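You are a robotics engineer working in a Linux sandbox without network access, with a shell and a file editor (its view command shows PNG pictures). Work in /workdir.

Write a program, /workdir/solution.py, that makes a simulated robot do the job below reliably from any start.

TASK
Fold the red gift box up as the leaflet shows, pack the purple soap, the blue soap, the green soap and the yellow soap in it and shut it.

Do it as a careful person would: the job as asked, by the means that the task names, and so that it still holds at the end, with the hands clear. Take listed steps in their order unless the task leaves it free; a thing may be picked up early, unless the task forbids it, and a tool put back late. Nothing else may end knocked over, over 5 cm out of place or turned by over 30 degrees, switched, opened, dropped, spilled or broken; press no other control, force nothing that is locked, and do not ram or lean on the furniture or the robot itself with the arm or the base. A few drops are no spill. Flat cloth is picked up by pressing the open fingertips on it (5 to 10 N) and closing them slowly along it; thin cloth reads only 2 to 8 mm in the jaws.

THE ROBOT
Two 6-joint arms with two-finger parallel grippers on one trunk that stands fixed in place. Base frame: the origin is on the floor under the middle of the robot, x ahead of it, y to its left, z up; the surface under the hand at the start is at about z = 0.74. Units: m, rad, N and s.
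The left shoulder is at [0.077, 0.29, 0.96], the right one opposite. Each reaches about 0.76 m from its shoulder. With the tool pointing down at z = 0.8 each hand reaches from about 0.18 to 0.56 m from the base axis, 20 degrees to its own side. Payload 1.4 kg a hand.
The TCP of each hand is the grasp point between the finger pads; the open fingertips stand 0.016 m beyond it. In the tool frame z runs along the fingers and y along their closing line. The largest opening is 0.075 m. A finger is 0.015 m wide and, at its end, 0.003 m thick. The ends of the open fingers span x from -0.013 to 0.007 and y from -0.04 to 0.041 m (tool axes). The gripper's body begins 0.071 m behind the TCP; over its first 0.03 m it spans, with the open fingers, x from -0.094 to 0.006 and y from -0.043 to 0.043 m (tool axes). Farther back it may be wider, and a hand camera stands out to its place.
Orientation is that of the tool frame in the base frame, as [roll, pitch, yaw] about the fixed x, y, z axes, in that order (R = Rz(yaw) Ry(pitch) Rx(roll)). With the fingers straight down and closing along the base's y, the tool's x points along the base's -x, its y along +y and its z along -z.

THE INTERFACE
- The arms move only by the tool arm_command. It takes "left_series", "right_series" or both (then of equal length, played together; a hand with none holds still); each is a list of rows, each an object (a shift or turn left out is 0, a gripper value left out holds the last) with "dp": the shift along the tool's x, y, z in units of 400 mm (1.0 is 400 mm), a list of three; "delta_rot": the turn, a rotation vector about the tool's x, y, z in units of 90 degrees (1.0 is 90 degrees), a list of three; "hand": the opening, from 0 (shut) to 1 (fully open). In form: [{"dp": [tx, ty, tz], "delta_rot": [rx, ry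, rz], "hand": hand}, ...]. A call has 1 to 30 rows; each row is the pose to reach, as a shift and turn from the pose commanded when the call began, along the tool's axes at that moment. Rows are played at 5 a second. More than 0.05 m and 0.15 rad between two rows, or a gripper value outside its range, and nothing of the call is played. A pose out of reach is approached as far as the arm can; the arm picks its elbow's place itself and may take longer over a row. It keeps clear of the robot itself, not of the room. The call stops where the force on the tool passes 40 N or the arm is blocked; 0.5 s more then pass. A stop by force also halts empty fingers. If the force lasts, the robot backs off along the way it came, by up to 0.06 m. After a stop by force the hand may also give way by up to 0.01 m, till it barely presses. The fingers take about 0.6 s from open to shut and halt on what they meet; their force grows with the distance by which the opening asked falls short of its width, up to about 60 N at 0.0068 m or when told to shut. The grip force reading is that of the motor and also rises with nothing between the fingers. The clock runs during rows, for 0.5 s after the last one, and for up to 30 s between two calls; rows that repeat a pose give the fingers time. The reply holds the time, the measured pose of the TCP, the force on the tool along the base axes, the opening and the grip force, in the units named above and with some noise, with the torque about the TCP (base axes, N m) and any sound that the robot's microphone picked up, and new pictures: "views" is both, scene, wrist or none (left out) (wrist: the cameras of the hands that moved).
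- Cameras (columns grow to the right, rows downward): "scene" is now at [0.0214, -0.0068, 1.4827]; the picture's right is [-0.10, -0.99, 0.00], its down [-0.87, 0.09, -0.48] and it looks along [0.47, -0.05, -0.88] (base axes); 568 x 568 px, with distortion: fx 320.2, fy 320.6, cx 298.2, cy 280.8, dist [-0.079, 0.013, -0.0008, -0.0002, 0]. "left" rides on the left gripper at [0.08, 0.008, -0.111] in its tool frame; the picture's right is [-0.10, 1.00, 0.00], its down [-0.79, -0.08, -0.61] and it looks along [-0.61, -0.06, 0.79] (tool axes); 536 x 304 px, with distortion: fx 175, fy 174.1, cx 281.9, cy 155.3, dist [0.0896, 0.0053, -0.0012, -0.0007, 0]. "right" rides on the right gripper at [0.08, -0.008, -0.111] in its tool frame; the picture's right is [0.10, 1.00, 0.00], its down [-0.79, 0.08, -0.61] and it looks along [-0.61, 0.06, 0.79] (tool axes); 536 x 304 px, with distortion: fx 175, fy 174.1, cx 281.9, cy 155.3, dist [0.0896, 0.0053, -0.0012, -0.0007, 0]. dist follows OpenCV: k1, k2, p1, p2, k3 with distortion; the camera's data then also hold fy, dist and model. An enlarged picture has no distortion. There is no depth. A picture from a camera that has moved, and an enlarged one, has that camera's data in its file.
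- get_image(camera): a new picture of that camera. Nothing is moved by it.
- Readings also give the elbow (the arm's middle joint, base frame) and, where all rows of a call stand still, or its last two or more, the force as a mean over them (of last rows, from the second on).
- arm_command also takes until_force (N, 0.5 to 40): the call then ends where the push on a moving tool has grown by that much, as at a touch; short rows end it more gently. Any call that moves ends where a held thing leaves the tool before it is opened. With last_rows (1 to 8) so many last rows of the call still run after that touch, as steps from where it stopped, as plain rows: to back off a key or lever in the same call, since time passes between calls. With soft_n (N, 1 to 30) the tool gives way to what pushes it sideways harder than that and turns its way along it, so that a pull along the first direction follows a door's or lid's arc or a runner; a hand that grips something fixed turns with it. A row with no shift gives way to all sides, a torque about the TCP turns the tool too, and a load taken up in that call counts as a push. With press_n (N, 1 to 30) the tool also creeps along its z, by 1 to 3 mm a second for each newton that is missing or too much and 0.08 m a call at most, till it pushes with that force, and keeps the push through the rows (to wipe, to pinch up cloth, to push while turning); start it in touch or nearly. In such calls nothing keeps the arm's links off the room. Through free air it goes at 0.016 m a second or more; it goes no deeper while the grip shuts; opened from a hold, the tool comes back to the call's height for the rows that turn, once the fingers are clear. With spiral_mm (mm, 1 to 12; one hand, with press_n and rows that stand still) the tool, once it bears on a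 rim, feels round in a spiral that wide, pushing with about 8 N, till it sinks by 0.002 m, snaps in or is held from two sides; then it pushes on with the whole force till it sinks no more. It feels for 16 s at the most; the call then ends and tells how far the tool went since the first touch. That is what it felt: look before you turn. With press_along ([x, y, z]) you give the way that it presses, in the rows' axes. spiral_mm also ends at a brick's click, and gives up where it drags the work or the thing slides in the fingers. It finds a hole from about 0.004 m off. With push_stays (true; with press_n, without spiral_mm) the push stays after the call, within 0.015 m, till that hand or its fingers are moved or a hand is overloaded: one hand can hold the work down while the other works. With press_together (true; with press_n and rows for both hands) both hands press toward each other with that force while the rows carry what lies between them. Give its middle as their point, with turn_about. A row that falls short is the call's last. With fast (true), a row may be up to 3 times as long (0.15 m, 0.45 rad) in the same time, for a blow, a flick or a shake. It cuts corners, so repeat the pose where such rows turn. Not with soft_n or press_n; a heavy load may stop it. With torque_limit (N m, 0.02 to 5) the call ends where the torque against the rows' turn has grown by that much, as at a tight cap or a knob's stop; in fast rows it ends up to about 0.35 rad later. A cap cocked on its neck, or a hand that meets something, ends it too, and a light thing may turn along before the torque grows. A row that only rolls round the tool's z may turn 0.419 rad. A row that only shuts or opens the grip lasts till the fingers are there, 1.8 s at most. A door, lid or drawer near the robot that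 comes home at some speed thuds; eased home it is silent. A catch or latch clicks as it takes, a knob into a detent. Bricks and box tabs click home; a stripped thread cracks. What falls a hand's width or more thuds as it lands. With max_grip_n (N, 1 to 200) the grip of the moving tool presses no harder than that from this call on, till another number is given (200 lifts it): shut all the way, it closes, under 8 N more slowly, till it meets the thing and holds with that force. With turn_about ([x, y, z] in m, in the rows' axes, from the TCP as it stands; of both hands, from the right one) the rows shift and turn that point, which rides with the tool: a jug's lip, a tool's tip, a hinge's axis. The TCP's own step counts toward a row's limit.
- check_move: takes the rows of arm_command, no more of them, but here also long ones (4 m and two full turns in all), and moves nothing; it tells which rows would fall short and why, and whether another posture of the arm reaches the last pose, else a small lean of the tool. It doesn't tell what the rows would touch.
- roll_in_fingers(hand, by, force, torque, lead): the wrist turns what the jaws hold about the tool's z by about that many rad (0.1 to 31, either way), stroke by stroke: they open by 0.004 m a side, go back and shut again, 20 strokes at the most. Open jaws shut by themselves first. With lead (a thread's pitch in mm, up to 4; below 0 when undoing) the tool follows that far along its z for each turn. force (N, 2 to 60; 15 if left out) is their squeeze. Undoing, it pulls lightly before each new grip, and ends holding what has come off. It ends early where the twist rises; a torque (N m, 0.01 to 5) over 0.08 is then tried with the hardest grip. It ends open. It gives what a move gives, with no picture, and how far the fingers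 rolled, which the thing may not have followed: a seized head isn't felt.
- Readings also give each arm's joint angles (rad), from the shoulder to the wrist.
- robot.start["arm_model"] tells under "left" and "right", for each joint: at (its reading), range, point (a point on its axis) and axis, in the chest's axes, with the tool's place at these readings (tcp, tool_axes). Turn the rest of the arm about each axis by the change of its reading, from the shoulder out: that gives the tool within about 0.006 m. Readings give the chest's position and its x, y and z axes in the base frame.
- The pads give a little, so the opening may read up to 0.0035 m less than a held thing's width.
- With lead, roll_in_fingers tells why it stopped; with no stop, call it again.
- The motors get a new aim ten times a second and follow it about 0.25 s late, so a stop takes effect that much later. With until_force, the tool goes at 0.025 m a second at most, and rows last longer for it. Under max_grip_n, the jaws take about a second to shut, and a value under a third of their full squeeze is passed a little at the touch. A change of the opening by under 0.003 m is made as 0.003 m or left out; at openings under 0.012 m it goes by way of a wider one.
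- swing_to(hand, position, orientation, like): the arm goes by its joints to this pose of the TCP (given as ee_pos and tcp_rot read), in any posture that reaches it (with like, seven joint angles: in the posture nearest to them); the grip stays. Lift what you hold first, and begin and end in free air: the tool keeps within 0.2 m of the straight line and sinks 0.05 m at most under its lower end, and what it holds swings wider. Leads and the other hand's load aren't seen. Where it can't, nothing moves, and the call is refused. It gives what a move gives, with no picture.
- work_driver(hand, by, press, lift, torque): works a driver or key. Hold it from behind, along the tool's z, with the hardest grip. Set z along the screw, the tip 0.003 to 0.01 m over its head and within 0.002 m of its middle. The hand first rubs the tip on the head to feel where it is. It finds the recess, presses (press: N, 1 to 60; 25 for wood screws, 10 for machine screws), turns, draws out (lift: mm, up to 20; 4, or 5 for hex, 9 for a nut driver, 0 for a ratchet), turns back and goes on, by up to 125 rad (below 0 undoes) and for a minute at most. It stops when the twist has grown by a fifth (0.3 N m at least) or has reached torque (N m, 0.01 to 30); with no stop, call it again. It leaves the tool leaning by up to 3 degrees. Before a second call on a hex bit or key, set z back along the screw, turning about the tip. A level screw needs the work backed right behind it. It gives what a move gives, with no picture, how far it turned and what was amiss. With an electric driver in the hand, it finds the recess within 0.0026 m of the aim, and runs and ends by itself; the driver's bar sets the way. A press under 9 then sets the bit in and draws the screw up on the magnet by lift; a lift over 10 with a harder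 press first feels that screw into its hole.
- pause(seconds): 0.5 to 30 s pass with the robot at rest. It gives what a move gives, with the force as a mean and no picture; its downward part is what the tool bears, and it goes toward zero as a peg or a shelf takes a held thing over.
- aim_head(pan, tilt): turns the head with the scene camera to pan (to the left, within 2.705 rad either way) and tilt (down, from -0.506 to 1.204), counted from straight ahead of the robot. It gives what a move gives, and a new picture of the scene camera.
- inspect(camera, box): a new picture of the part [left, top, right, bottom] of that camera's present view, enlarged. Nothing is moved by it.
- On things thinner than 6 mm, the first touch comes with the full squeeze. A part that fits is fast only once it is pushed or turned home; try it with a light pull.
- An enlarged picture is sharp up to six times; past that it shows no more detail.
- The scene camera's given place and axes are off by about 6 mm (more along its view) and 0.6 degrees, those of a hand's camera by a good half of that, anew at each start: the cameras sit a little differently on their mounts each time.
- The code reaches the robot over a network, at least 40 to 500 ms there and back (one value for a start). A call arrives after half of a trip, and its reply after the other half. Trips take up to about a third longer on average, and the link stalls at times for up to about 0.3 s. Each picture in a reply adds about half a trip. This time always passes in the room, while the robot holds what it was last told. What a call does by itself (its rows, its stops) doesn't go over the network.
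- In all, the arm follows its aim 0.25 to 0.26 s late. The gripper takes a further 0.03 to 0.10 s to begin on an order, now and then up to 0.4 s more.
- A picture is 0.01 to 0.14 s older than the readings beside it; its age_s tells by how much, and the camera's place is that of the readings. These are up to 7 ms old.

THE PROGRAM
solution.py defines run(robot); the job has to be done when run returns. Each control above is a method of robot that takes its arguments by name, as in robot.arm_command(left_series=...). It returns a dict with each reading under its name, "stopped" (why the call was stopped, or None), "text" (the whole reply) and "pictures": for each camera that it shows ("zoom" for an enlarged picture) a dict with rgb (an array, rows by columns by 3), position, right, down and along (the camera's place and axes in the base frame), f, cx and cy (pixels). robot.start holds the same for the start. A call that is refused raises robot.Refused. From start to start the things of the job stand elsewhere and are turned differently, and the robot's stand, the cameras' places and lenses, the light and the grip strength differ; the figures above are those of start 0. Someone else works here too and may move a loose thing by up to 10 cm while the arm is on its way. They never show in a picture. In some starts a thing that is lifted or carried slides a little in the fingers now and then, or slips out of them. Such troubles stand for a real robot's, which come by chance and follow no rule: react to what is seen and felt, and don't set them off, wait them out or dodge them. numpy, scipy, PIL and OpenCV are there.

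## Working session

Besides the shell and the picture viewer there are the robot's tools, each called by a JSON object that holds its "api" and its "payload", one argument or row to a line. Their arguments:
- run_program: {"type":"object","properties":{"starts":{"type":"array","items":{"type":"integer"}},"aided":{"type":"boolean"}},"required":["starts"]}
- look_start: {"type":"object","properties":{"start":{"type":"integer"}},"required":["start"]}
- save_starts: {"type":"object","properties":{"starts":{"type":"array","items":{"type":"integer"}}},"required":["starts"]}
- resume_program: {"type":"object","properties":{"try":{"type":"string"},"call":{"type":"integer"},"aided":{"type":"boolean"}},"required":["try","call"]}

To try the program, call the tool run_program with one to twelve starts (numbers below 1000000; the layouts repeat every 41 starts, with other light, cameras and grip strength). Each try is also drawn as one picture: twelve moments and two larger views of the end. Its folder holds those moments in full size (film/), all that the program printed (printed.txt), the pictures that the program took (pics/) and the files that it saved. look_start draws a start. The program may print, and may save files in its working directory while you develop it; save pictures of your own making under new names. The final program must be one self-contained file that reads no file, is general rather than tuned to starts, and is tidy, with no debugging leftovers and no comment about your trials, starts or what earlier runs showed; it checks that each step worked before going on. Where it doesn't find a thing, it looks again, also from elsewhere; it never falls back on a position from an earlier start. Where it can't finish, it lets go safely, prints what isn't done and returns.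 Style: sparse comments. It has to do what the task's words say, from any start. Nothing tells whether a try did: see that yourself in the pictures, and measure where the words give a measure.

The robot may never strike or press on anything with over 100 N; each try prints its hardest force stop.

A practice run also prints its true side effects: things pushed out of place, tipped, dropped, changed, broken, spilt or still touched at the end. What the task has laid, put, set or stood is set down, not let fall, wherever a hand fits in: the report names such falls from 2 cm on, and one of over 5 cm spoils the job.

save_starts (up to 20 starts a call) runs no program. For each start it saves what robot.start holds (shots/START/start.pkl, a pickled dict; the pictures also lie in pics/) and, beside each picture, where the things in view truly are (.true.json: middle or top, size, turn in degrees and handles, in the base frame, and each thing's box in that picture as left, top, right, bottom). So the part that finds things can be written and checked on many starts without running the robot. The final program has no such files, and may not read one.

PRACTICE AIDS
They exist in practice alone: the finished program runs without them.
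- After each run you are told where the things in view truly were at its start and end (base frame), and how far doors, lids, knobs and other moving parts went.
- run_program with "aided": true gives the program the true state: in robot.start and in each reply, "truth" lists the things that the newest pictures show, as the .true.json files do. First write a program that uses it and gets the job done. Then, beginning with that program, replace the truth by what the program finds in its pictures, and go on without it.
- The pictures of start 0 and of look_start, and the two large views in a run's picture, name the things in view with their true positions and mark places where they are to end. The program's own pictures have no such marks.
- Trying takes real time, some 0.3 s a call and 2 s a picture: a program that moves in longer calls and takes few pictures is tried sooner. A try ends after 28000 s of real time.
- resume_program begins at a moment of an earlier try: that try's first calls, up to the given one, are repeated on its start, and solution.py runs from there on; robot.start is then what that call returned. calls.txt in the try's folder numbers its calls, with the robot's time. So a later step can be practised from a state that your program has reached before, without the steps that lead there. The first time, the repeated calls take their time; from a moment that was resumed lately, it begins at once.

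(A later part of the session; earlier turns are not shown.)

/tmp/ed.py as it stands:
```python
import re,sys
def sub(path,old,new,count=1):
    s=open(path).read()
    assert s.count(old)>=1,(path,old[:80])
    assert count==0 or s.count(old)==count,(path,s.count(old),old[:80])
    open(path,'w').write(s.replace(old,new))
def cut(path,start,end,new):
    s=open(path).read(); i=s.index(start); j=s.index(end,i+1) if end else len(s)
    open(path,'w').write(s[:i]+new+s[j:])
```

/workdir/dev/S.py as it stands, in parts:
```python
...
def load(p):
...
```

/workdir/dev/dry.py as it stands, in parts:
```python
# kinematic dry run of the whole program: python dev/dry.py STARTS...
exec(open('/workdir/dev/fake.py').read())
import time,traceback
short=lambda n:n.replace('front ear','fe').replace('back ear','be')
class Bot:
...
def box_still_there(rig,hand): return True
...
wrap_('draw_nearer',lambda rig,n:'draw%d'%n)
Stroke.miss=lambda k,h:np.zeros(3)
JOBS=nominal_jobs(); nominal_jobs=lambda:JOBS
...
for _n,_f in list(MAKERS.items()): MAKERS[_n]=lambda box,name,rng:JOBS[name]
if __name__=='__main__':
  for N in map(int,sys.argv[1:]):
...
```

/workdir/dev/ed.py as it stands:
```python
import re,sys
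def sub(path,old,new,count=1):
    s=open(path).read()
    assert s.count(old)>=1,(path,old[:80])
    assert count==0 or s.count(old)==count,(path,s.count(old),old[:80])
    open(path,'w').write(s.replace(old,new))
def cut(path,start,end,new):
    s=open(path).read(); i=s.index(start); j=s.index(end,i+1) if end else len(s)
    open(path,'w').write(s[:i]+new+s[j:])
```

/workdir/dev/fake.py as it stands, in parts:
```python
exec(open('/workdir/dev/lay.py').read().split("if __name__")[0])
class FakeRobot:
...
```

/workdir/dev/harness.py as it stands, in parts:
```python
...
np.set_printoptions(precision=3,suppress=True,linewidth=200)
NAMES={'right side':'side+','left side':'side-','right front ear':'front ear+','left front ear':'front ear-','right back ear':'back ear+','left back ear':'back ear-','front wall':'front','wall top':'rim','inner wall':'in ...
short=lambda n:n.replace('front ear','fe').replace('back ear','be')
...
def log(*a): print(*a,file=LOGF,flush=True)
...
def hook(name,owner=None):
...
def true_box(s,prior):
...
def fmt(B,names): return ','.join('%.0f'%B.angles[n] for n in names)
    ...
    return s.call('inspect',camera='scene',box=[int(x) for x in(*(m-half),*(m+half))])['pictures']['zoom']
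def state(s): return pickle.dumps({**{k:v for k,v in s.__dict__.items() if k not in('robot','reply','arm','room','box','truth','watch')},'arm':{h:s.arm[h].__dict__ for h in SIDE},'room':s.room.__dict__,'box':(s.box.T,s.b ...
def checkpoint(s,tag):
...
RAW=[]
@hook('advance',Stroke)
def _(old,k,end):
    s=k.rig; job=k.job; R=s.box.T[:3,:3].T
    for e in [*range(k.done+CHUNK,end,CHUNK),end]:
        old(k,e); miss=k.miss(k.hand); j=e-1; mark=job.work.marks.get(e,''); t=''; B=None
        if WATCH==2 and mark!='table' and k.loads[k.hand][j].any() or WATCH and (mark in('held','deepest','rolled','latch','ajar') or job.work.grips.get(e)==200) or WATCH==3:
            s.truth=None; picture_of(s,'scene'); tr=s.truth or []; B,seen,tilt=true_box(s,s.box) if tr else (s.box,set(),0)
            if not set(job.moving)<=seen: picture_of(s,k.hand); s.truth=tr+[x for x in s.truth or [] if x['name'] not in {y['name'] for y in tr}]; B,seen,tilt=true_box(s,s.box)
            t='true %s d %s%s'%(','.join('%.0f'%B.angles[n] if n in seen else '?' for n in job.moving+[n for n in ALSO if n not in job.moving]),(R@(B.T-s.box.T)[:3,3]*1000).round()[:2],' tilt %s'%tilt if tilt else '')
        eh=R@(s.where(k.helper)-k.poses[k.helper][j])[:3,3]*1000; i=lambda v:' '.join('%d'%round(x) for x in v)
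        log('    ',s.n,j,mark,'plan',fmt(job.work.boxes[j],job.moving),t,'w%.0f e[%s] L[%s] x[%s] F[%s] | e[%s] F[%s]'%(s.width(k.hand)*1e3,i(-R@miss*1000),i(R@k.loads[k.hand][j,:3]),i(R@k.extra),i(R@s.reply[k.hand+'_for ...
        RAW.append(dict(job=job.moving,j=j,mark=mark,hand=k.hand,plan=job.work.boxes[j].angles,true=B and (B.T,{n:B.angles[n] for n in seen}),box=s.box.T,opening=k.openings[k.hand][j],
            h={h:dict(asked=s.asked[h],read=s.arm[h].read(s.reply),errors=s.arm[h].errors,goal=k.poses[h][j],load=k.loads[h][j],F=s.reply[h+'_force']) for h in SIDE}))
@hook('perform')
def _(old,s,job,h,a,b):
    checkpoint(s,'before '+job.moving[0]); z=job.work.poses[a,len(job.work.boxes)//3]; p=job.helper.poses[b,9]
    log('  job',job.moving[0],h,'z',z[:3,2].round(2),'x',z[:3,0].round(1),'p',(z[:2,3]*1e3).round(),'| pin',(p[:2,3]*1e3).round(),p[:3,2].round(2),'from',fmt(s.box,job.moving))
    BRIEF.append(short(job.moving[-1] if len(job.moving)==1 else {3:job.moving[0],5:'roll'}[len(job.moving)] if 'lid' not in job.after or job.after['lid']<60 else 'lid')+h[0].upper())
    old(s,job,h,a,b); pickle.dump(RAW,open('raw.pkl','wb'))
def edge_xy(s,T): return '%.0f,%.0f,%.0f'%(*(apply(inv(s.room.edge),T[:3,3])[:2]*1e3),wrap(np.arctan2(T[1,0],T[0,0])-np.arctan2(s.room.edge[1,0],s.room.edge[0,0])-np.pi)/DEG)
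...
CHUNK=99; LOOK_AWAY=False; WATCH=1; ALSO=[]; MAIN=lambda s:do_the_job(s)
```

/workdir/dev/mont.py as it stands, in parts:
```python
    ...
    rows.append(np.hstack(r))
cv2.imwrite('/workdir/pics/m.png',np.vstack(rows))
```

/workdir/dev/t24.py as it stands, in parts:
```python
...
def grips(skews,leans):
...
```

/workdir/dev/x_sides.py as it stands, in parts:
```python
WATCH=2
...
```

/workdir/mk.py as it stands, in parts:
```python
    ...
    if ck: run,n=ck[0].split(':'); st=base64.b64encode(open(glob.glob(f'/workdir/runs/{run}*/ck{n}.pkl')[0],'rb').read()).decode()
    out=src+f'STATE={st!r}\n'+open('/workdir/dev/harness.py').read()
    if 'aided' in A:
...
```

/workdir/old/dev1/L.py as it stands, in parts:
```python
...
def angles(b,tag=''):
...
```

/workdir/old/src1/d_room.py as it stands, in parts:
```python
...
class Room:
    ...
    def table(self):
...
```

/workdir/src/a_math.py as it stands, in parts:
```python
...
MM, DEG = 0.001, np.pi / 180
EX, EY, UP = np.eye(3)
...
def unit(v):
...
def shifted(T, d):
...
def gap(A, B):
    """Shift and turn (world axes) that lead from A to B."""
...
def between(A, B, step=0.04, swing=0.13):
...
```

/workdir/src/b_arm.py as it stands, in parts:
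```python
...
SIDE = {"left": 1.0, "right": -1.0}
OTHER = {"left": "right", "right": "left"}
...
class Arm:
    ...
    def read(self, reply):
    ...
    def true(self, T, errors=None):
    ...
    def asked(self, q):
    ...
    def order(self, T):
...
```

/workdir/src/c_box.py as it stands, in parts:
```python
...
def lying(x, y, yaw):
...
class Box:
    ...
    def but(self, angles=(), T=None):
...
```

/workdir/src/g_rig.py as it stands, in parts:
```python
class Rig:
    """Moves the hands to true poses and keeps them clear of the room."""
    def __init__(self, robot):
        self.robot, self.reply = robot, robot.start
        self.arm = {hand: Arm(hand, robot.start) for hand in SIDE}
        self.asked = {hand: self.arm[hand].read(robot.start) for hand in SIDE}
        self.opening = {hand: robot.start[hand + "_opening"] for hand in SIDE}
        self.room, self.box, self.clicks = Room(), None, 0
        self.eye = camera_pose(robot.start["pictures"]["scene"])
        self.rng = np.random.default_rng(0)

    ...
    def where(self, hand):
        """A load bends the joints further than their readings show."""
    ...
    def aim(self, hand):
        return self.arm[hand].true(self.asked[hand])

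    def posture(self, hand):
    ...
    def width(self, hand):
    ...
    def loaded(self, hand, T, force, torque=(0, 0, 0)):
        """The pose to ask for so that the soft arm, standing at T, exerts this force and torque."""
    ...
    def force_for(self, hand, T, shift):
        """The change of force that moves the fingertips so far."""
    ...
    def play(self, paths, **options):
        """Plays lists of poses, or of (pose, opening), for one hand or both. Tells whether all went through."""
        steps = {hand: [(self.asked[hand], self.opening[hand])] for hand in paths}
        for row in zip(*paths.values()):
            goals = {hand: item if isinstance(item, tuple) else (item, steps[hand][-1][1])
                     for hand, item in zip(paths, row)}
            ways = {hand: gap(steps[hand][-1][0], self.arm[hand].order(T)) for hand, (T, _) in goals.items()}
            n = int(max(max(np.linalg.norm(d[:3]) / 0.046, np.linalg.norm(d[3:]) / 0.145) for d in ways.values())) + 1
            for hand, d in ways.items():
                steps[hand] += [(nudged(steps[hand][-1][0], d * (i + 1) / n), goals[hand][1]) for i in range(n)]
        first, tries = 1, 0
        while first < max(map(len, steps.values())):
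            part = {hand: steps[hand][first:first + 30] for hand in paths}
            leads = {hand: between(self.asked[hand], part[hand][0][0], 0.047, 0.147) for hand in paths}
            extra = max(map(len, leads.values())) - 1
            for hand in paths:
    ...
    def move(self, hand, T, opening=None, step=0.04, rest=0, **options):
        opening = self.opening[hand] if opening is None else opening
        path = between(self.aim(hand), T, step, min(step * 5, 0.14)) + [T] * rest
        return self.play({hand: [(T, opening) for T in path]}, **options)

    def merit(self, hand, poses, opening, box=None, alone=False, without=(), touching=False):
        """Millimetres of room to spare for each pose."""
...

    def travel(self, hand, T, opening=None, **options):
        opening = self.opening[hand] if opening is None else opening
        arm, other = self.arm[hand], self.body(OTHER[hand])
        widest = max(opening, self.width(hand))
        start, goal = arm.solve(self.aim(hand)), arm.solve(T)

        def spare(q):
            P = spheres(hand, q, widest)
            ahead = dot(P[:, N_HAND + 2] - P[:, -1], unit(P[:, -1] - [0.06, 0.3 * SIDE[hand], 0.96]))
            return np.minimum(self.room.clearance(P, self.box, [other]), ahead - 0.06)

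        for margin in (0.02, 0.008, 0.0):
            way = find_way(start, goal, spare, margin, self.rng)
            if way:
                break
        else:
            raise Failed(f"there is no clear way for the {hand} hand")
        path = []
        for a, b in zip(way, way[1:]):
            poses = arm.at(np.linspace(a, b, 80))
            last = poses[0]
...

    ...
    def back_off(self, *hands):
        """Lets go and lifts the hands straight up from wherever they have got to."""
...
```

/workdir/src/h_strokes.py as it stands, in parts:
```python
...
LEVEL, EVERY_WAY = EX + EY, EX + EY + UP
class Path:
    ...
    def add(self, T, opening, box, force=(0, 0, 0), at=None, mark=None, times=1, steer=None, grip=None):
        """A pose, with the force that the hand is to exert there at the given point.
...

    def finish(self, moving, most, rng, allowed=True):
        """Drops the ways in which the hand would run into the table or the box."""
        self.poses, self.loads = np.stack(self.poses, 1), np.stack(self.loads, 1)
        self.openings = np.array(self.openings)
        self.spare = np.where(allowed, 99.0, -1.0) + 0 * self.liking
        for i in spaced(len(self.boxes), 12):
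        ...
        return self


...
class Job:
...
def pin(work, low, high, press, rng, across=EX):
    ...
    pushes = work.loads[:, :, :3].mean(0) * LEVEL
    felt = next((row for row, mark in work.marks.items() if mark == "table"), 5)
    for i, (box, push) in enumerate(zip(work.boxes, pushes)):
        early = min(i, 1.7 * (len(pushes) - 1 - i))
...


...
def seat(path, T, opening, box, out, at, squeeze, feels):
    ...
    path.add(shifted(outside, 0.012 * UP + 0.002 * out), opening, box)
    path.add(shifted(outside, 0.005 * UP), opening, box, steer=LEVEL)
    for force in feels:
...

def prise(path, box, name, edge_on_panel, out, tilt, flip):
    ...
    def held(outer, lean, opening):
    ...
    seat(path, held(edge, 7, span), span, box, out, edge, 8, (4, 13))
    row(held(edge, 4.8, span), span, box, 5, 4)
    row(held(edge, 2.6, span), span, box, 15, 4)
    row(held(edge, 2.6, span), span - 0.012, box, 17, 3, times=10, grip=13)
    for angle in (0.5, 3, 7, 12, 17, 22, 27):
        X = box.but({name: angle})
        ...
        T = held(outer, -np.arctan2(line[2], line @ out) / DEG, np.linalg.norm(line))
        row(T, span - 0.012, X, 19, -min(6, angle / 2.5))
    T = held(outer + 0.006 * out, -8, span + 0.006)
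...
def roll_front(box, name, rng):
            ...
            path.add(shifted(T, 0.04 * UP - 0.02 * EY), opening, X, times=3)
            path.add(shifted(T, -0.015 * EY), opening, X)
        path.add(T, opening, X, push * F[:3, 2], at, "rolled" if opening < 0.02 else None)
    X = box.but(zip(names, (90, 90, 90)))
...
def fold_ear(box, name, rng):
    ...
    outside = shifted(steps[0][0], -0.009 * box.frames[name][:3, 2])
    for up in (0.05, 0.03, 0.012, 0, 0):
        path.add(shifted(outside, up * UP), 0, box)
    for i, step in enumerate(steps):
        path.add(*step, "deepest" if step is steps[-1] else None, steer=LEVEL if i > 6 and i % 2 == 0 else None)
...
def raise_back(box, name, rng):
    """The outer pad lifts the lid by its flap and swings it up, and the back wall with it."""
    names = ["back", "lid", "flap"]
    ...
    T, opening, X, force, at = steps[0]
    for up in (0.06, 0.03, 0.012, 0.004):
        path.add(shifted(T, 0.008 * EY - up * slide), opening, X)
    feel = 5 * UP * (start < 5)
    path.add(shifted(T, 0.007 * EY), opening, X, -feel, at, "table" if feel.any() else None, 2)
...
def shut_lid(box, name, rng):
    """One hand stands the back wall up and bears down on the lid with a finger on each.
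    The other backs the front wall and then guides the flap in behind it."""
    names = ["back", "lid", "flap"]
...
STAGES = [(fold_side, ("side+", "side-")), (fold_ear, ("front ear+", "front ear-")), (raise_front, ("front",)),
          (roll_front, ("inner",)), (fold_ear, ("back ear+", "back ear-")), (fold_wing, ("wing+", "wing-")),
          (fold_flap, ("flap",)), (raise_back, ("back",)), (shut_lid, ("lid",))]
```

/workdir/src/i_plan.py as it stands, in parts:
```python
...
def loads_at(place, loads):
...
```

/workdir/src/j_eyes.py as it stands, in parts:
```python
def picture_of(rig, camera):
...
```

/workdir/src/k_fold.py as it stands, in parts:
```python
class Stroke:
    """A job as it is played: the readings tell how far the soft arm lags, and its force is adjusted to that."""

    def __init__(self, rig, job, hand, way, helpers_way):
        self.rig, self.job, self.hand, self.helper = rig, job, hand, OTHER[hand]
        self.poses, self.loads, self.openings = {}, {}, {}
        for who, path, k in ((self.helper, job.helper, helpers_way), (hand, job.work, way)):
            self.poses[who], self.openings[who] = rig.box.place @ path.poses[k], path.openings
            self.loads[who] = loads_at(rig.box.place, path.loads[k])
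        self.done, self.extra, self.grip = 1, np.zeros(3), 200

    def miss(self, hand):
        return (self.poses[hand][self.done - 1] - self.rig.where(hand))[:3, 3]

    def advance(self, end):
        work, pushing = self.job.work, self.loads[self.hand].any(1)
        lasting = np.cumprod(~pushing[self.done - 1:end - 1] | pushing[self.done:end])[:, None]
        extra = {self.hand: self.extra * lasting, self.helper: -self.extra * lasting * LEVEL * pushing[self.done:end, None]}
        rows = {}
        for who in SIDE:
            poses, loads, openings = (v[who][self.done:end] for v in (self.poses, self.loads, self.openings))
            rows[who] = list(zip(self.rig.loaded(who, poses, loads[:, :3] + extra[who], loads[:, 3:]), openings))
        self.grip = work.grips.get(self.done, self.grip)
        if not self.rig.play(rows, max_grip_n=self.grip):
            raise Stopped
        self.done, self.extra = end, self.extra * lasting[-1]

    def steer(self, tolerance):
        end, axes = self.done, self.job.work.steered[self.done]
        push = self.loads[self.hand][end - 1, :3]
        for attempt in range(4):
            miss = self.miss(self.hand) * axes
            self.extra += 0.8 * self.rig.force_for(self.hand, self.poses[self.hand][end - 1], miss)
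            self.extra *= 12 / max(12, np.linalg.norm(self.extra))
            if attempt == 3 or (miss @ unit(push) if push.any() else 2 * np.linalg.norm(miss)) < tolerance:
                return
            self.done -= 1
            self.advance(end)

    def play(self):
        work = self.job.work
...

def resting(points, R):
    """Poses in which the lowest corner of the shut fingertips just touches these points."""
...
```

```bash
cd /workdir && awk '/before front/{f=1} f' runs/073_start26/log.txt | cut -c1-170 | head -120
```

```text
CK 135 before front ear+ t=373 clock=285
  job front ear+ left z [-0.12  0.76 -0.63] x [-0.1 -0.6 -0.8] p [  85. -127.] | pin [-50.  32.] [ 0.08  0.   -1.  ] from -39
     141 13  plan 66 true 65 d [0. 0.] w0 e[2 1 4] L[-1 1 0] x[0 0 0] F[3 -2 0] | e[-6 1 -2] F[0 -1 12]
     143 15  plan 92 true 90 d [0. 0.] w0 e[2 1 4] L[0 2 0] x[0 0 0] F[2 -2 0] | e[-6 1 -2] F[-2 -2 13]
     145 17  plan 119 true 112 d [0. 0.] w0 e[3 -2 4] L[1 1 0] x[0 0 0] F[2 -3 1] | e[-6 2 -2] F[1 -2 13]
     147 19 deepest plan 145 true 142 d [0. 0.] w0 e[4 0 2] L[2 1 0] x[-1 1 -2] F[-3 0 0] | e[-6 1 -3] F[0 0 14]
     148 27  plan 66  w0 e[2 -1 0] L[0 0 0] x[0 0 0] F[-3 1 -2] | e[-5 5 -4] F[-1 0 -1]
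  box 151 169,-233,-20 moved [0. 0.] 0.0 tilt 0 side+ 88 fe+ 77? be+ -39 side- 90 be- -38
CK 151 tow_box t=416 clock=325
   tow_box 169,-233,-20 -> 170,-57,-11
  box 156 179,-63,-12 moved [-10.   4.] -1.0 tilt 0 side+ 88 fe+ 77? be+ -39 side- 90 be- -38
CK 156 before front ear- t=435 clock=343
  job front ear- left z [-0.22  0.63 -0.74] x [ 0.5 -0.6 -0.6] p [ -66. -119.] | pin [63. 31.] [-0.02 -0.12 -0.99] from 0
     161 13  plan 83 true -38 d [0. 0.] w0 e[5 4 2] L[0 2 0] x[0 0 0] F[-1 -1 -1] | e[-5 6 -3] F[0 1 19]
     163 15  plan 104 true -38 d [1. 0.] w0 e[-2 1 5] L[0 2 0] x[-1 -1 0] F[-2 0 0] | e[-5 6 -2] F[-3 0 17]
     165 17  plan 124 true -38 d [1. 0.] w0 e[-5 0 7] L[-1 1 0] x[0 -2 2] F[3 -1 1] | e[-5 6 -2] F[1 0 18]
     167 19 deepest plan 145 true -38 d [1. 0.] w0 e[-5 -1 6] L[-2 1 0] x[1 -3 3] F[3 -1 1] | e[-6 7 -3] F[0 -1 18]
     168 27  plan 83  w0 e[2 1 2] L[0 0 0] x[0 0 0] F[-5 1 -2] | e[-5 3 -3] F[0 1 -2]
  box 171 178,-63,-12 moved [1. 0.] 0.0 tilt 0 side+ 88 fe+ 77? be+ -39 side- 89 fe- 77? be- -38
CK 171 before front t=463 clock=373
  job front left z [ 0.    0.26 -0.97] x [1. 0. 0.] p [   0. -161.] | pin [ 1. 39.] [-0.26 -0.12 -0.96] from 0,0,-0
     175 4  plan 0,0,0  w50 e[3 1 2] L[0 0 0] x[0 0 0] F[4 0 1] | e[-3 8 -4] F[1 2 14]
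     176 6 table plan 0,0,0  w50 e[1 -2 1] L[0 0 -4] x[0 0 0] F[2 0 5] | e[-2 7 -4] F[1 2 14]
     177 8 table plan 0,0,0  w50 e[1 -2 0] L[0 0 -13] x[0 0 0] F[-3 0 18] | e[0 8 -3] F[2 4 27]
  ! 178 stopped in row 3 (right hand): the force on the tool passed its limit at 46 N (the readings are from after the stop); the commanded pose is now the measured one
  box 183 178,-62,-12 moved [ 0. -1.] 0.0 tilt 0 side+ 88? fe+ 77? be+ -39 side- 89? fe- 77? be- -38?
CK 183 before front t=481 clock=398
  job front left z [ 0.    0.14 -0.99] x [1. 0. 0.] p [   0. -160.] | pin [-11.  50.] [-0.01 -0.17 -0.98] from 0,0,-0
     187 4  plan 0,0,0  w50 e[0 -2 -2] L[0 0 0] x[0 0 0] F[3 -1 1] | e[8 8 -5] F[0 3 16]
     188 6 table plan 0,0,0  w50 e[-1 -1 0] L[0 0 -4] x[0 1 0] F[3 -1 9] | e[9 8 -5] F[-1 5 17]
     189 8 table plan 0,0,0  w50 e[-1 -3 0] L[0 0 -13] x[0 0 0] F[-2 0 20] | e[12 10 -4] F[-2 3 28]
  ! 190 stopped in row 2 (right hand): the force on the tool passed its limit at 48 N (the readings are from after the stop); the commanded pose is now the measured one
  box 195 177,-61,-12 moved [ 1. -1.] 0.0 tilt 0 side+ 88? fe+ 77? be+ -39 side- 89? fe- 77? be- -38
CK 195 before front t=504 clock=423
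  job front left z [-0.17  0.25 -0.95] x [ 1.   0.  -0.2] p [  18. -161.] | pin [38. 49.] [ 0.   -0.17 -0.98] from 0,0,-0
     199 4  plan 0,0,0  w50 e[1 -1 1] L[0 0 0] x[0 0 0] F[0 0 1] | e[5 4 -4] F[-2 0 20]
     200 6 table plan 0,0,0  w50 e[1 -2 1] L[0 0 -4] x[0 0 -1] F[3 -1 12] | e[5 4 -4] F[-3 3 17]
     201 8 table plan 0,0,0  w49 e[0 -2 0] L[0 0 -13] x[0 0 0] F[0 -1 18] | e[9 6 -4] F[-1 2 31]
  ! 202 stopped in row 3 (right hand): the force on the tool passed its limit at 49 N (the readings are from after the stop); the commanded pose is now the measured one
  box 207 175,-60,-12 moved [ 2. -1.] 0.0 tilt 0 side+ 88 fe+ 77? be+ -39 side- 89? fe- 77? be- -38
CK 207 before front t=522 clock=448
  job front left z [-0.17  0.14 -0.98] x [ 1.   0.  -0.2] p [  18. -161.] | pin [12. 61.] [ 0.04 -0.19 -0.98] from 0,0,-0
     211 4  plan 0,0,0  w50 e[2 0 -1] L[0 0 0] x[0 0 0] F[-3 0 -1] | e[3 5 -4] F[0 1 15]
     212 6 table plan 0,0,0  w50 e[4 -1 1] L[0 0 -4] x[0 0 0] F[-2 -1 11] | e[3 5 -4] F[-2 -1 16]
     213 8 table plan 0,0,0  w50 e[3 -1 0] L[0 0 -13] x[0 0 0] F[0 0 20] | e[6 6 -2] F[-2 0 30]
     215 17 held plan 8,8,7 true 7,8,7 d [0. 0.] w51 e[6 -1 -3] L[0 9 -1] x[0 0 0] F[5 -9 1] | e[6 7 -2] F[-2 6 32]
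     216 23  plan 2,2,2  w48 e[0 1 -1] L[0 0 0] x[0 0 0] F[-3 1 0] | e[7 7 -2] F[-1 0 32]
     217 25 table plan 2,2,2  w51 e[2 1 0] L[0 0 -5] x[0 0 0] F[0 0 14] | e[7 7 -2] F[-1 0 33]
     219 35 held plan 13,14,11 true 10,9,8 d [0. 0.] w47 e[3 -7 -4] L[0 6 -1] x[0 0 0] F[-1 -7 -2] | e[8 7 0] F[-2 4 37]
     221 36  plan 19,21,13 true 17,13,11 d [0. 0.] w42 e[3 -10 -1] L[0 4 -1] x[1 -1 5] F[-6 -6 1] | e[8 7 0] F[-1 0 37]
     223 36  plan 19,21,13 true 15,14,13 d [0. 0.] w42 e[3 -8 0] L[0 4 -1] x[0 1 4] F[-4 -8 2] | e[8 7 0] F[0 4 35]
     225 37  plan 28,27,13 true 13,55,16 d [0. 0.] w35 e[2 8 2] L[0 3 0] x[0 3 2] F[-1 -3 1] | e[8 8 0] F[-2 7 37]
     227 38  plan 41,33,12 true 29,59,13 d [0. 0.] w31 e[2 8 1] L[0 3 -1] x[-1 2 2] F[-2 -2 1] | e[8 7 0] F[-3 5 36]
     229 39  plan 55,36,10 true 43,59,12 d [0. 0.] w30 e[0 5 1] L[0 3 -2] x[-1 0 1] F[4 -4 1] | e[7 7 0] F[-6 2 37]
     231 40  plan 70,38,10 true 55,60,12 d [0. 0.] w30 e[0 1 0] L[0 3 -3] x[-1 -1 0] F[4 -5 1] | e[7 7 0] F[-2 2 37]
     233 41  plan 82,38,10 true 65,60,12 d [0. 0.] w30 e[-2 -1 0] L[0 2 -3] x[-1 -1 1] F[4 -3 1] | e[7 7 0] F[-2 0 36]
     234 49  plan 41,33,12  w30 e[1 -1 -2] L[0 0 0] x[0 0 0] F[2 1 -1] | e[4 4 -9] F[-1 0 -2]
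  box 237 175,-60,-12 moved [0. 0.] 0.0 tilt 0 front 40? rim 15? inner 2? side+ 82 fe+ 77? be+ -39 side- 89 fe- 77? be- -38
CK 237 before front t=579 clock=494
  job front left z [ 0.  0. -1.] x [1. 0. 0.] p [  0. -73.] | pin [61. 43.] [ 0.1  -0.24 -0.97] from 40,15,2
     241 1  plan 40,15,2  w60 e[1 -1 -3] L[0 0 0] x[0 0 0] F[2 0 0] | e[4 6 -7] F[0 0 2]
     242 2  plan 40,15,2  w60 e[1 -1 -3] L[0 0 0] x[0 0 0] F[3 -1 0] | e[4 7 -7] F[1 0 1]
     243 3  plan 40,15,2  w60 e[-1 0 0] L[0 0 0] x[0 0 0] F[0 0 1] | e[5 6 -4] F[0 3 15]
     244 4  plan 40,15,2  w60 e[1 1 -2] L[0 0 0] x[0 0 0] F[4 0 1] | e[5 6 -4] F[-1 2 15]
     246 5  plan 64,19,4 true 52,40,5,81,-38,82,89 d [0. 0.] w60 e[-2 1 -2] L[0 1 0] x[0 0 0] F[-1 0 0] | e[5 6 -4] F[-2 3 20]
     248 6  plan 89,25,7 true 75,50,8,87,-43,82,88 d [0. 0.] w60 e[0 0 -2] L[0 2 -1] x[0 0 0] F[-5 1 1] | e[5 6 -4] F[1 3 25]
     250 7  plan 90,50,12 true 82,64,12,89,-48,82,86 d [0. 0.] w60 e[-1 0 -3] L[0 2 -4] x[0 0 0] F[5 -3 2] | e[8 7 -6] F[0 1 27]
     252 8  plan 90,72,14 true 82,82,14,89,-46,87,84 d [0. 0.] w60 e[-1 -2 -2] L[0 0 -5] x[0 0 0] F[0 -1 4] | e[8 7 -6] F[-1 2 27]
     254 9  plan 90,88,16 true 83,90,20,89,-45,90,83 d [0. 0.] w54 e[-2 -3 0] L[0 -1 -6] x[0 0 0] F[0 0 7] | e[8 7 -6] F[-1 2 27]
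     256 10  plan 90,90,32 true 85,82,45,89,-45,90,83 d [0. 0.] w46 e[-2 -4 1] L[0 -3 -5] x[0 0 0] F[2 2 5] | e[8 7 -6] F[-1 2 27]
     258 11  plan 90,90,48 true 88,84,65,90,-52,90,84 d [0. 0.] w35 e[-1 -7 -1] L[0 -4 -4] x[0 0 0] F[-2 3 4] | e[8 7 -6] F[-1 1 27]
     259 12  plan 90,90,62  w26 e[0 -1 2] L[0 0 0] x[0 0 0] F[-3 2 5] | e[8 7 -6] F[0 1 27]
     261 13 rolled plan 90,90,76 true 89,88,76,90,-60,90,84 d [ 0. -1.] w18 e[0 -1 6] L[0 0 0] x[0 0 0] F[-5 0 10] | e[8 7 -6] F[-1 1 26]
     262 14  plan 90,90,90  w18 e[-1 2 2] L[0 0 0] x[0 0 0] F[-5 1 4] | e[8 7 -6] F[-1 2 27]
     263 15  plan 90,90,90  w18 e[-1 2 1] L[0 0 0] x[0 0 0] F[-3 2 3] | e[8 7 -6] F[0 2 26]
     264 16  plan 90,90,90  w18 e[-1 2 1] L[0 0 0] x[0 0 0] F[-3 2 3] | e[8 7 -6] F[-1 1 27]
     265 17  plan 90,90,90  w18 e[-1 2 1] L[0 0 0] x[0 0 0] F[-3 2 4] | e[8 7 -6] F[-1 1 27]
     266 18  plan 90,90,90  w18 e[-1 2 1] L[0 0 0] x[0 0 0] F[-3 1 3] | e[8 7 -6] F[0 1 28]
     267 19  plan 90,90,90  w18 e[-1 2 1] L[0 0 0] x[0 0 0] F[-2 0 4] | e[8 7 -6] F[-1 0 26]
     268 20  plan 90,90,90  w18 e[-1 2 1] L[0 0 0] x[0 0 0] F[-2 1 5] | e[8 7 -6] F[0 1 26]
     270 21  plan 90,90,90 true 89,87,77,90,-60,90,84 d [ 1. -1.] w18 e[-1 3 3] L[0 0 -4] x[0 0 0] F[5 -2 10] | e[8 7 -6] F[0 1 26]
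     272 22  plan 90,90,90 true 89,87,77,90,-61,90,84 d [ 1. -1.] w18 e[0 3 6] L[0 0 -8] x[0 0 0] F[-2 0 19] | e[8 7 -6] F[0 2 26]
     274 23  plan 90,90,90 true 89,87,77,90,-61,90,84 d [ 1. -1.] w18 e[0 4 8] L[0 0 -10] x[0 0 0] F[-2 -1 23] | e[8 7 -6] F[0 1 26]
     276 24 latch plan 90,90,90 true 89,86,77,90,-61,90,84 d [ 1. -1.] w18 e[0 4 8] L[0 0 -10] x[0 0 0] F[-1 -1 24] | e[8 7 -6] F[-1 1 26]
     277 25  plan 90,90,90  w30 e[1 8 -1] L[0 0 0] x[0 0 0] F[-3 2 1] | e[8 7 -6] F[0 1 27]
     278 26  plan 90,90,90  w30 e[1 8 -1] L[0 0 0] x[0 0 0] F[-3 3 0] | e[8 7 -6] F[-1 1 26]
     280 27  plan 90,90,90 true 88,82,69,90,-58,90,84 d [ 1. -1.] w30 e[1 8 0] L[0 0 0] x[0 0 0] F[-3 3 0] | e[8 7 -6] F[0 1 27]
     281 28  plan 90,90,90  w28 e[2 3 -3] L[0 0 0] x[0 0 0] F[7 -3 -3] | e[8 7 -6] F[0 1 27]
     282 29  plan 90,90,90  w30 e[0 0 -1] L[0 0 0] x[0 0 0] F[-3 1 -2] | e[5 6 -4] F[-1 2 16]
     283 30  plan 90,90,90  w30 e[0 0 -1] L[0 0 0] x[0 0 0] F[-2 2 0] | e[4 4 -6] F[-1 -1 -1]
     284 31  plan 90,90,90  w30 e[0 0 -1] L[0 0 0] x[0 0 0] F[-1 1 -1] | e[3 6 -9] F[0 0 -2]
  box 287 175,-59,-11 moved [ 0. -1.] 1.0 tilt 0 front 89? rim 85? inner 94? side+ 89? fe+ 90? be+ -39 side- 89? fe- 90? be- -38?
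CK 287 end t=667 clock=557
## DONE
```

```bash
cd /workdir && cat > /tmp/e3.py <<'E'
exec(open('/workdir/dev/ed.py').read())
H='src/h_strokes.py'; K='src/k_fold.py'; Gr='src/g_rig.py'
sub(Gr,'''        self.room, self.box''','''        self.trim = {hand: np.zeros(3) for hand in SIDE}
        self.room, self.box''')
sub(Gr,'''        return self.arm[hand].true(self.asked[hand])
''','''        return shifted(self.arm[hand].true(self.asked[hand]), -self.trim[hand])
''')
sub(Gr,'''            ways = {hand: gap(steps[hand][-1][0], self.arm[hand].order(T)) for hand, (T, _) in goals.items()}
''','''            ways = {hand: gap(steps[hand][-1][0], self.arm[hand].order(shifted(T, self.trim[hand])))
                    for hand, (T, _) in goals.items()}
''')
sub(Gr,'''    def travel(self, hand, T, opening=None, **options):
''','''    def travel(self, hand, T, opening=None):
        """Goes to T by a clear way, and notes how far the arm sags there."""
''')
sub(Gr,'''        return self.play({hand: [(T, opening) for T in path]}, **options)

    def stand_aside''','''        self.trim[hand] *= UP
        arrived = self.play({hand: [(pose, opening) for pose in path]})
        if arrived:
            self.trim[hand] = np.clip(self.trim[hand] + (T - self.where(hand))[:3, 3], -0.012, 0.012) * UP
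        return arrived

    def stand_aside''')
sub(H,'''    def finish(self, moving, most, rng, allowed=True):
        """Drops the ways in which the hand would run into the table or the box."""
        self.poses, self.loads = np.stack(self.poses, 1), np.stack(self.loads, 1)
        self.openings = np.array(self.openings)
''','''    def stack(self):
        self.poses, self.loads = np.stack(self.poses, 1), np.stack(self.loads, 1)
        self.openings = np.array(self.openings)
        return self

    def finish(self, moving, most, rng, allowed=True):
        """Drops the ways in which the hand would run into the table or the box."""
        self.stack()
''')
sub(H,'''    felt = next((row for row, mark in work.marks.items() if mark == "table"), 5)
''','''    felt = next((row for row, mark in work.marks.items() if mark == "table"), min(work.steered))
''')
sub(H,'opening, box, steer=LEVEL)','opening, box, steer=EVERY_WAY)')
sub(H,'''    row(held(edge, 4.8, span), span, box, 5, 4)
    row(held(edge, 2.6, span), span, box, 15, 4)
    row(held(edge, 2.6, span), span - 0.012, box, 17, 3, times=10, grip=13)
''','''    row(held(edge, 4.8, span), span, box, 3, 4)
    row(held(edge, 2.6, span), span, box, 7, 4, mark="press")
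    row(held(edge, 2.6, span), span, box, 17, 3, mark="press")
    row(held(edge, 2.6, span), span - 0.012, box, 17, 3, mark="press", times=10, grip=13)
''')
sub(H,'''-min(6, angle / 2.5))''','''-min(6, angle / 2.5), mark="press" if angle == 12 else None)''')
sub(H,'''            path.add(shifted(T, -0.015 * EY), opening, X)
''','''            path.add(shifted(T, -0.015 * EY), opening, X, times=2, steer=EVERY_WAY)
''')
sub(H,'''    for up in (0.05, 0.03, 0.012, 0, 0):
        path.add(shifted(outside, up * UP), 0, box)
''','''    for up in (0.05, 0.03, 0.012, 0.004, 0):
        path.add(shifted(outside, up * UP), 0, box, steer=None if up else EVERY_WAY)
''')
sub(H,'''    for up in (0.06, 0.03, 0.012, 0.004):
        path.add(shifted(T, 0.008 * EY - up * slide), opening, X)
''','''    for up in (0.06, 0.03, 0.012, 0.008, 0.005):
        path.add(shifted(T, 0.008 * EY - up * slide), opening, X, steer=EVERY_WAY if up == 0.005 else None)
''')
cut(K,'class Stroke','def resting(','''class Stroke:
    """Plays one way of a path for each hand; the first hand leads. The readings tell how far its soft arm lags,
    and its force is adjusted to that."""

    def __init__(self, rig, place, *parts):
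        self.rig, (self.hand, self.work, _) = rig, parts[0]
        self.helpers = [who for who, _, _ in parts[1:]]
        self.poses = {who: place @ path.poses[way] for who, path, way in parts}
        self.loads = {who: loads_at(place, path.loads[way]) for who, path, way in parts}
        self.openings = {who: path.openings for who, path, _ in parts}
        self.done, self.extra, self.grip = 1, np.zeros(3), 200

    def get_set(self):
        for who in self.helpers + [self.hand]:
            if not self.rig.travel(who, self.poses[who][0], self.openings[who][0]):
                raise Stopped

    def miss(self):
        return (self.poses[self.hand][self.done - 1] - self.rig.where(self.hand))[:3, 3]

    def advance(self, end):
        pushing = self.loads[self.hand].any(1)
        lasting = np.cumprod(pushing[self.done:end])[:, None]
        rows = {}
        for who in self.poses:
            poses, loads, openings = (v[who][self.done:end] for v in (self.poses, self.loads, self.openings))
            extra = self.extra * lasting * (1 if who == self.hand else -LEVEL)
            rows[who] = list(zip(self.rig.loaded(who, poses, loads[:, :3] + extra, loads[:, 3:]), openings))
        self.grip = self.work.grips.get(self.done, self.grip)
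        if not self.rig.play(rows, max_grip_n=self.grip):
            raise Stopped
        self.done, self.extra = end, self.extra * lasting[-1]
        for who in self.helpers:
            self.bear(who)

    def bear(self, hand):
        """Lifts or lowers a hand a little that doesn't bear down as hard as it should."""
        wanted = -self.loads[hand][self.done - 1, 2]
        excess = self.rig.reply[hand + "_force"][2] - wanted - 2
        if wanted > 3:
            self.rig.trim[hand] += UP * (excess - np.clip(excess, -2, 2)) / 4500

    def steer(self, tolerance):
        end, axes = self.done, self.work.steered[self.done]
        push = self.loads[self.hand][end - 1, :3] * axes
        for attempt in range(4):
            miss = self.miss() * axes
            if push.any():
                self.extra += 0.8 * self.rig.force_for(self.hand, self.poses[self.hand][end - 1], miss)
                self.extra *= 12 / max(12, np.linalg.norm(self.extra))
            else:
                self.rig.trim[self.hand] = np.clip(self.rig.trim[self.hand] + 0.8 * miss, -0.015, 0.015)
            if attempt == 3 or (miss @ unit(push) if push.any() else 2 * np.linalg.norm(miss)) < tolerance:
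                return
            self.done -= 1
            self.advance(end)

    def play(self):
        work = self.work
        while self.done < len(work.boxes):
            self.advance(min(stop for stop in (*work.marks, *work.steered, *work.grips, len(work.boxes)) if stop > self.done))
            mark = work.marks.get(self.done)
            if mark == "table":
                self.poses[self.hand] = shifted(self.poses[self.hand], -np.clip(self.miss()[2], -0.008, 0.008) * UP)
            if mark == "press":
                self.bear(self.hand)
            if mark == "held" and np.linalg.norm(self.miss()[:2]) > 0.016:
                raise Stopped
            if self.done in work.steered:
                self.steer(0.002 if mark == "deepest" else 0.008)


def perform(rig, job, hand, way, helpers_way):
    """Plays a job with both hands, unless the box has moved by the time they are ready."""
    stroke = Stroke(rig, rig.box.place, (hand, job.work, way), (OTHER[hand], job.helper, helpers_way))
    try:
        stroke.get_set()
        if box_still_there(rig, hand):
            stroke.play()
            rig.box = rig.box.but(job.after)
    except Stopped:
        rig.back_off(hand, OTHER[hand])


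def slide(rig, hand, start, shift, press):
    """Shut fingertips press on a flat thing and draw it along the table."""
    path, drag, end = Path(np.zeros(1)), 0.4 * press * unit(shift), shifted(start, shift)

    def row(T, height=0, force=(0, 0, 0), **more):
        path.add(shifted(T, height * UP)[None], 0, None, force, **more)

    row(start, 0.03)
    row(start, 0.012)
    row(start, 0.005, steer=EVERY_WAY)
    row(start, 0, -0.4 * press * UP, mark="press", times=2)
    row(start, 0, -press * UP, mark="press")
    for i, T in enumerate(between(start, end, 0.012)):
        row(T, 0, drag - press * UP, mark="press" if i % 4 == 3 else None)
    row(end, 0, drag - press * UP, mark="deepest", steer=LEVEL)
    row(end, 0, -press * UP)
    for height in (0, 0.015, 0.04):
        row(end, height)
    stroke = Stroke(rig, np.eye(4), (hand, path.stack(), 0))
    try:
        stroke.get_set()
        stroke.play()
    except Stopped:
        rig.back_off(hand)
    rig.stand_aside(hand)


''')
sub('dev/dry.py','Stroke.miss=lambda k,h:np.zeros(3)','Stroke.miss=lambda k:np.zeros(3); Stroke.bear=lambda k,h:0; Rig.where=lambda s,h:s.aim(h)')
cut('dev/harness.py',"@hook('advance',Stroke)","@hook('perform')",'''@hook('advance',Stroke)
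def _(old,k,end):
    s=k.rig; job=s.job; W=k.work; R=s.box.T[:3,:3].T; i=lambda v:' '.join('%d'%round(x) for x in v)
    for e in [*range(k.done+CHUNK,end,CHUNK),end]:
        old(k,e); miss=k.miss(); j=e-1; mark=W.marks.get(e,''); t=''; B=None
        if k.helpers and (WATCH==2 and mark not in('table','press') and k.loads[k.hand][j].any() or WATCH and (mark in('held','deepest','rolled','latch','ajar') or W.grips.get(e)==200) or WATCH==3):
            s.truth=None; picture_of(s,'scene'); tr=s.truth or []; B,seen,tilt=true_box(s,s.box) if tr else (s.box,set(),0)
            if not set(job.moving)<=seen: picture_of(s,k.hand); s.truth=tr+[x for x in s.truth or [] if x['name'] not in {y['name'] for y in tr}]; B,seen,tilt=true_box(s,s.box)
            t='true %s d %s%s'%(','.join('%.0f'%B.angles[n] if n in seen else '?' for n in job.moving+[n for n in ALSO if n not in job.moving]),(R@(B.T-s.box.T)[:3,3]*1000).round()[:2],' tilt %s'%tilt if tilt else '')
        log('    ',s.n,j,mark,fmt(W.boxes[j],job.moving) if k.helpers else '',t,'w%.0f e[%s] L[%s] x[%s] F[%s] t%.0f'%(s.width(k.hand)*1e3,i(-R@miss*1000),i(R@k.loads[k.hand][j,:3]),i(R@k.extra),i(R@s.reply[k.hand+'_force']),s.trim[k.hand][2]*1e3),
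            *['| e[%s] F[%s] t%.0f'%(i(R@(s.where(o)-k.poses[o][j])[:3,3]*1000),i(R@s.reply[o+'_force']),s.trim[o][2]*1e3) for o in k.helpers])
Rig.job=None
''')
sub('dev/harness.py',"    old(s,job,h,a,b); pickle.dump(RAW,open('raw.pkl','wb'))","    s.job=job; old(s,job,h,a,b); s.job=None")
sub('dev/harness.py',"'truth','watch')","'truth','watch','job')")
E
python /tmp/e3.py; export OMP_NUM_THREADS=1 OPENBLAS_NUM_THREADS=1; timeout 300 python dev/dry.py 3 & 
cat > dev/obs.py <<'E'
exec(open('/workdir/dev/lay.py').read().split("if __name__")[0])
NAMES={'right side':'side+','left side':'side-','right front ear':'front ear+','left front ear':'front ear-','right back ear':'back ear+','left back ear':'back ear-','front wall':'front','wall top':'rim','inner wall':'inner','back wall':'back','lid':'lid','right lid wing':'wing+','left lid wing':'wing-','lid flap':'flap'}
short=lambda n:n.replace('front ear','fe').replace('back ear','be')
def obs(run):
    O=pickle.load(open(glob.glob(f'/workdir/runs/{run}/obs.pkl')[0],'rb'))
    for o in O:
        o['pic']['rgb']=cv2.imdecode(np.frombuffer(o['pic']['png'],np.uint8),1)[:,:,::-1].copy()
        T={t['name'][13:] or 'box':t for t in o['truth'] or [] if t['name'].startswith('red')}; o['A']={NAMES[k]:v['now'] for k,v in T.items() if k in NAMES}
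        o['T']=lying(*T['box']['centre'][:2],T['box']['yaw']*DEG) if 'box' in T else None
    return O
def sheet(ims,cols,w,path='/workdir/pics/m.png'):
    ims=[cv2.resize(np.uint8(im),(w,int(im.shape[0]*w/im.shape[1])),interpolation=cv2.INTER_AREA) for im in ims]; h=max(i.shape[0] for i in ims); ims=[np.pad(i,((0,h-i.shape[0]),(0,0),(0,0))) for i in ims]
    ims+=[0*ims[0]]*(-len(ims)%cols); cv2.imwrite(path,np.vstack([np.hstack(ims[i:i+cols]) for i in range(0,len(ims),cols)])[:,:,::-1])
E
cat > /tmp/t.py <<'E'
exec(open('/workdir/dev/obs.py').read())
ims=[]
for run in('073_start26','073_start3','073_start0','073_start9'):
    O=[o for o in obs(run) if o['tag']=='box']; print(run,len(O),O[-1]['pic']['rgb'].shape,{k:v for k,v in O[-1]['pic'].items() if k not in('rgb','png')})
    ims.append(O[-1]['pic']['rgb'])
sheet(ims,2,700)
E
python /tmp/t.py; wait
```

```text
073_start26 14 (568, 568, 3) {'position': array([0.014, 0.042, 1.488]), 'right': array([ 0.575, -0.818,  0.   ]), 'down': array([-0.688, -0.484, -0.541]), 'along': array([ 0.442,  0.311, -0.841]), 'f': 737.9, 'cx': -76.0, 'cy': -33.4, 'age_s': 0.127}
073_start3 12 (568, 568, 3) {'position': array([0.024, 0.   , 1.485]), 'right': array([ 0.004, -1.   ,  0.   ]), 'down': array([-0.86 , -0.003, -0.51 ]), 'along': array([ 0.51 ,  0.002, -0.86 ]), 'f': 804.8, 'cx': 197.9, 'cy': 151.2, 'age_s': 0.05}
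073_start0 21 (568, 568, 3) {'position': array([ 0.021, -0.007,  1.483]), 'right': array([-0.101, -0.995,  0.   ]), 'down': array([-0.874,  0.089, -0.477]), 'along': array([ 0.475, -0.048, -0.879]), 'f': 723.1, 'cx': 346.1, 'cy': 227.2, 'age_s': 0.029}
073_start9 9 (568, 568, 3) {'position': array([ 0.02 , -0.015,  1.482]), 'right': array([-0.221, -0.975,  0.   ]), 'down': array([-0.859,  0.195, -0.473]), 'along': array([ 0.462, -0.105, -0.881]), 'f': 827.2, 'cx': 128.3, 'cy': 160.9, 'age_s': 0.029}
3 park0L(45,484;14/14/0) drag[170,0] side+L side-R fe+L fe-L frontL frontL be-R tow[120,225] be+R wing+L wing-R flapR backR PACK1L(;21/21/0) PACK2R(;43/35/15) PACK0L(;14/5/9) draw3 PACK3L(;49/49/0) backR OK | rows 1855 calls 261 23s
```

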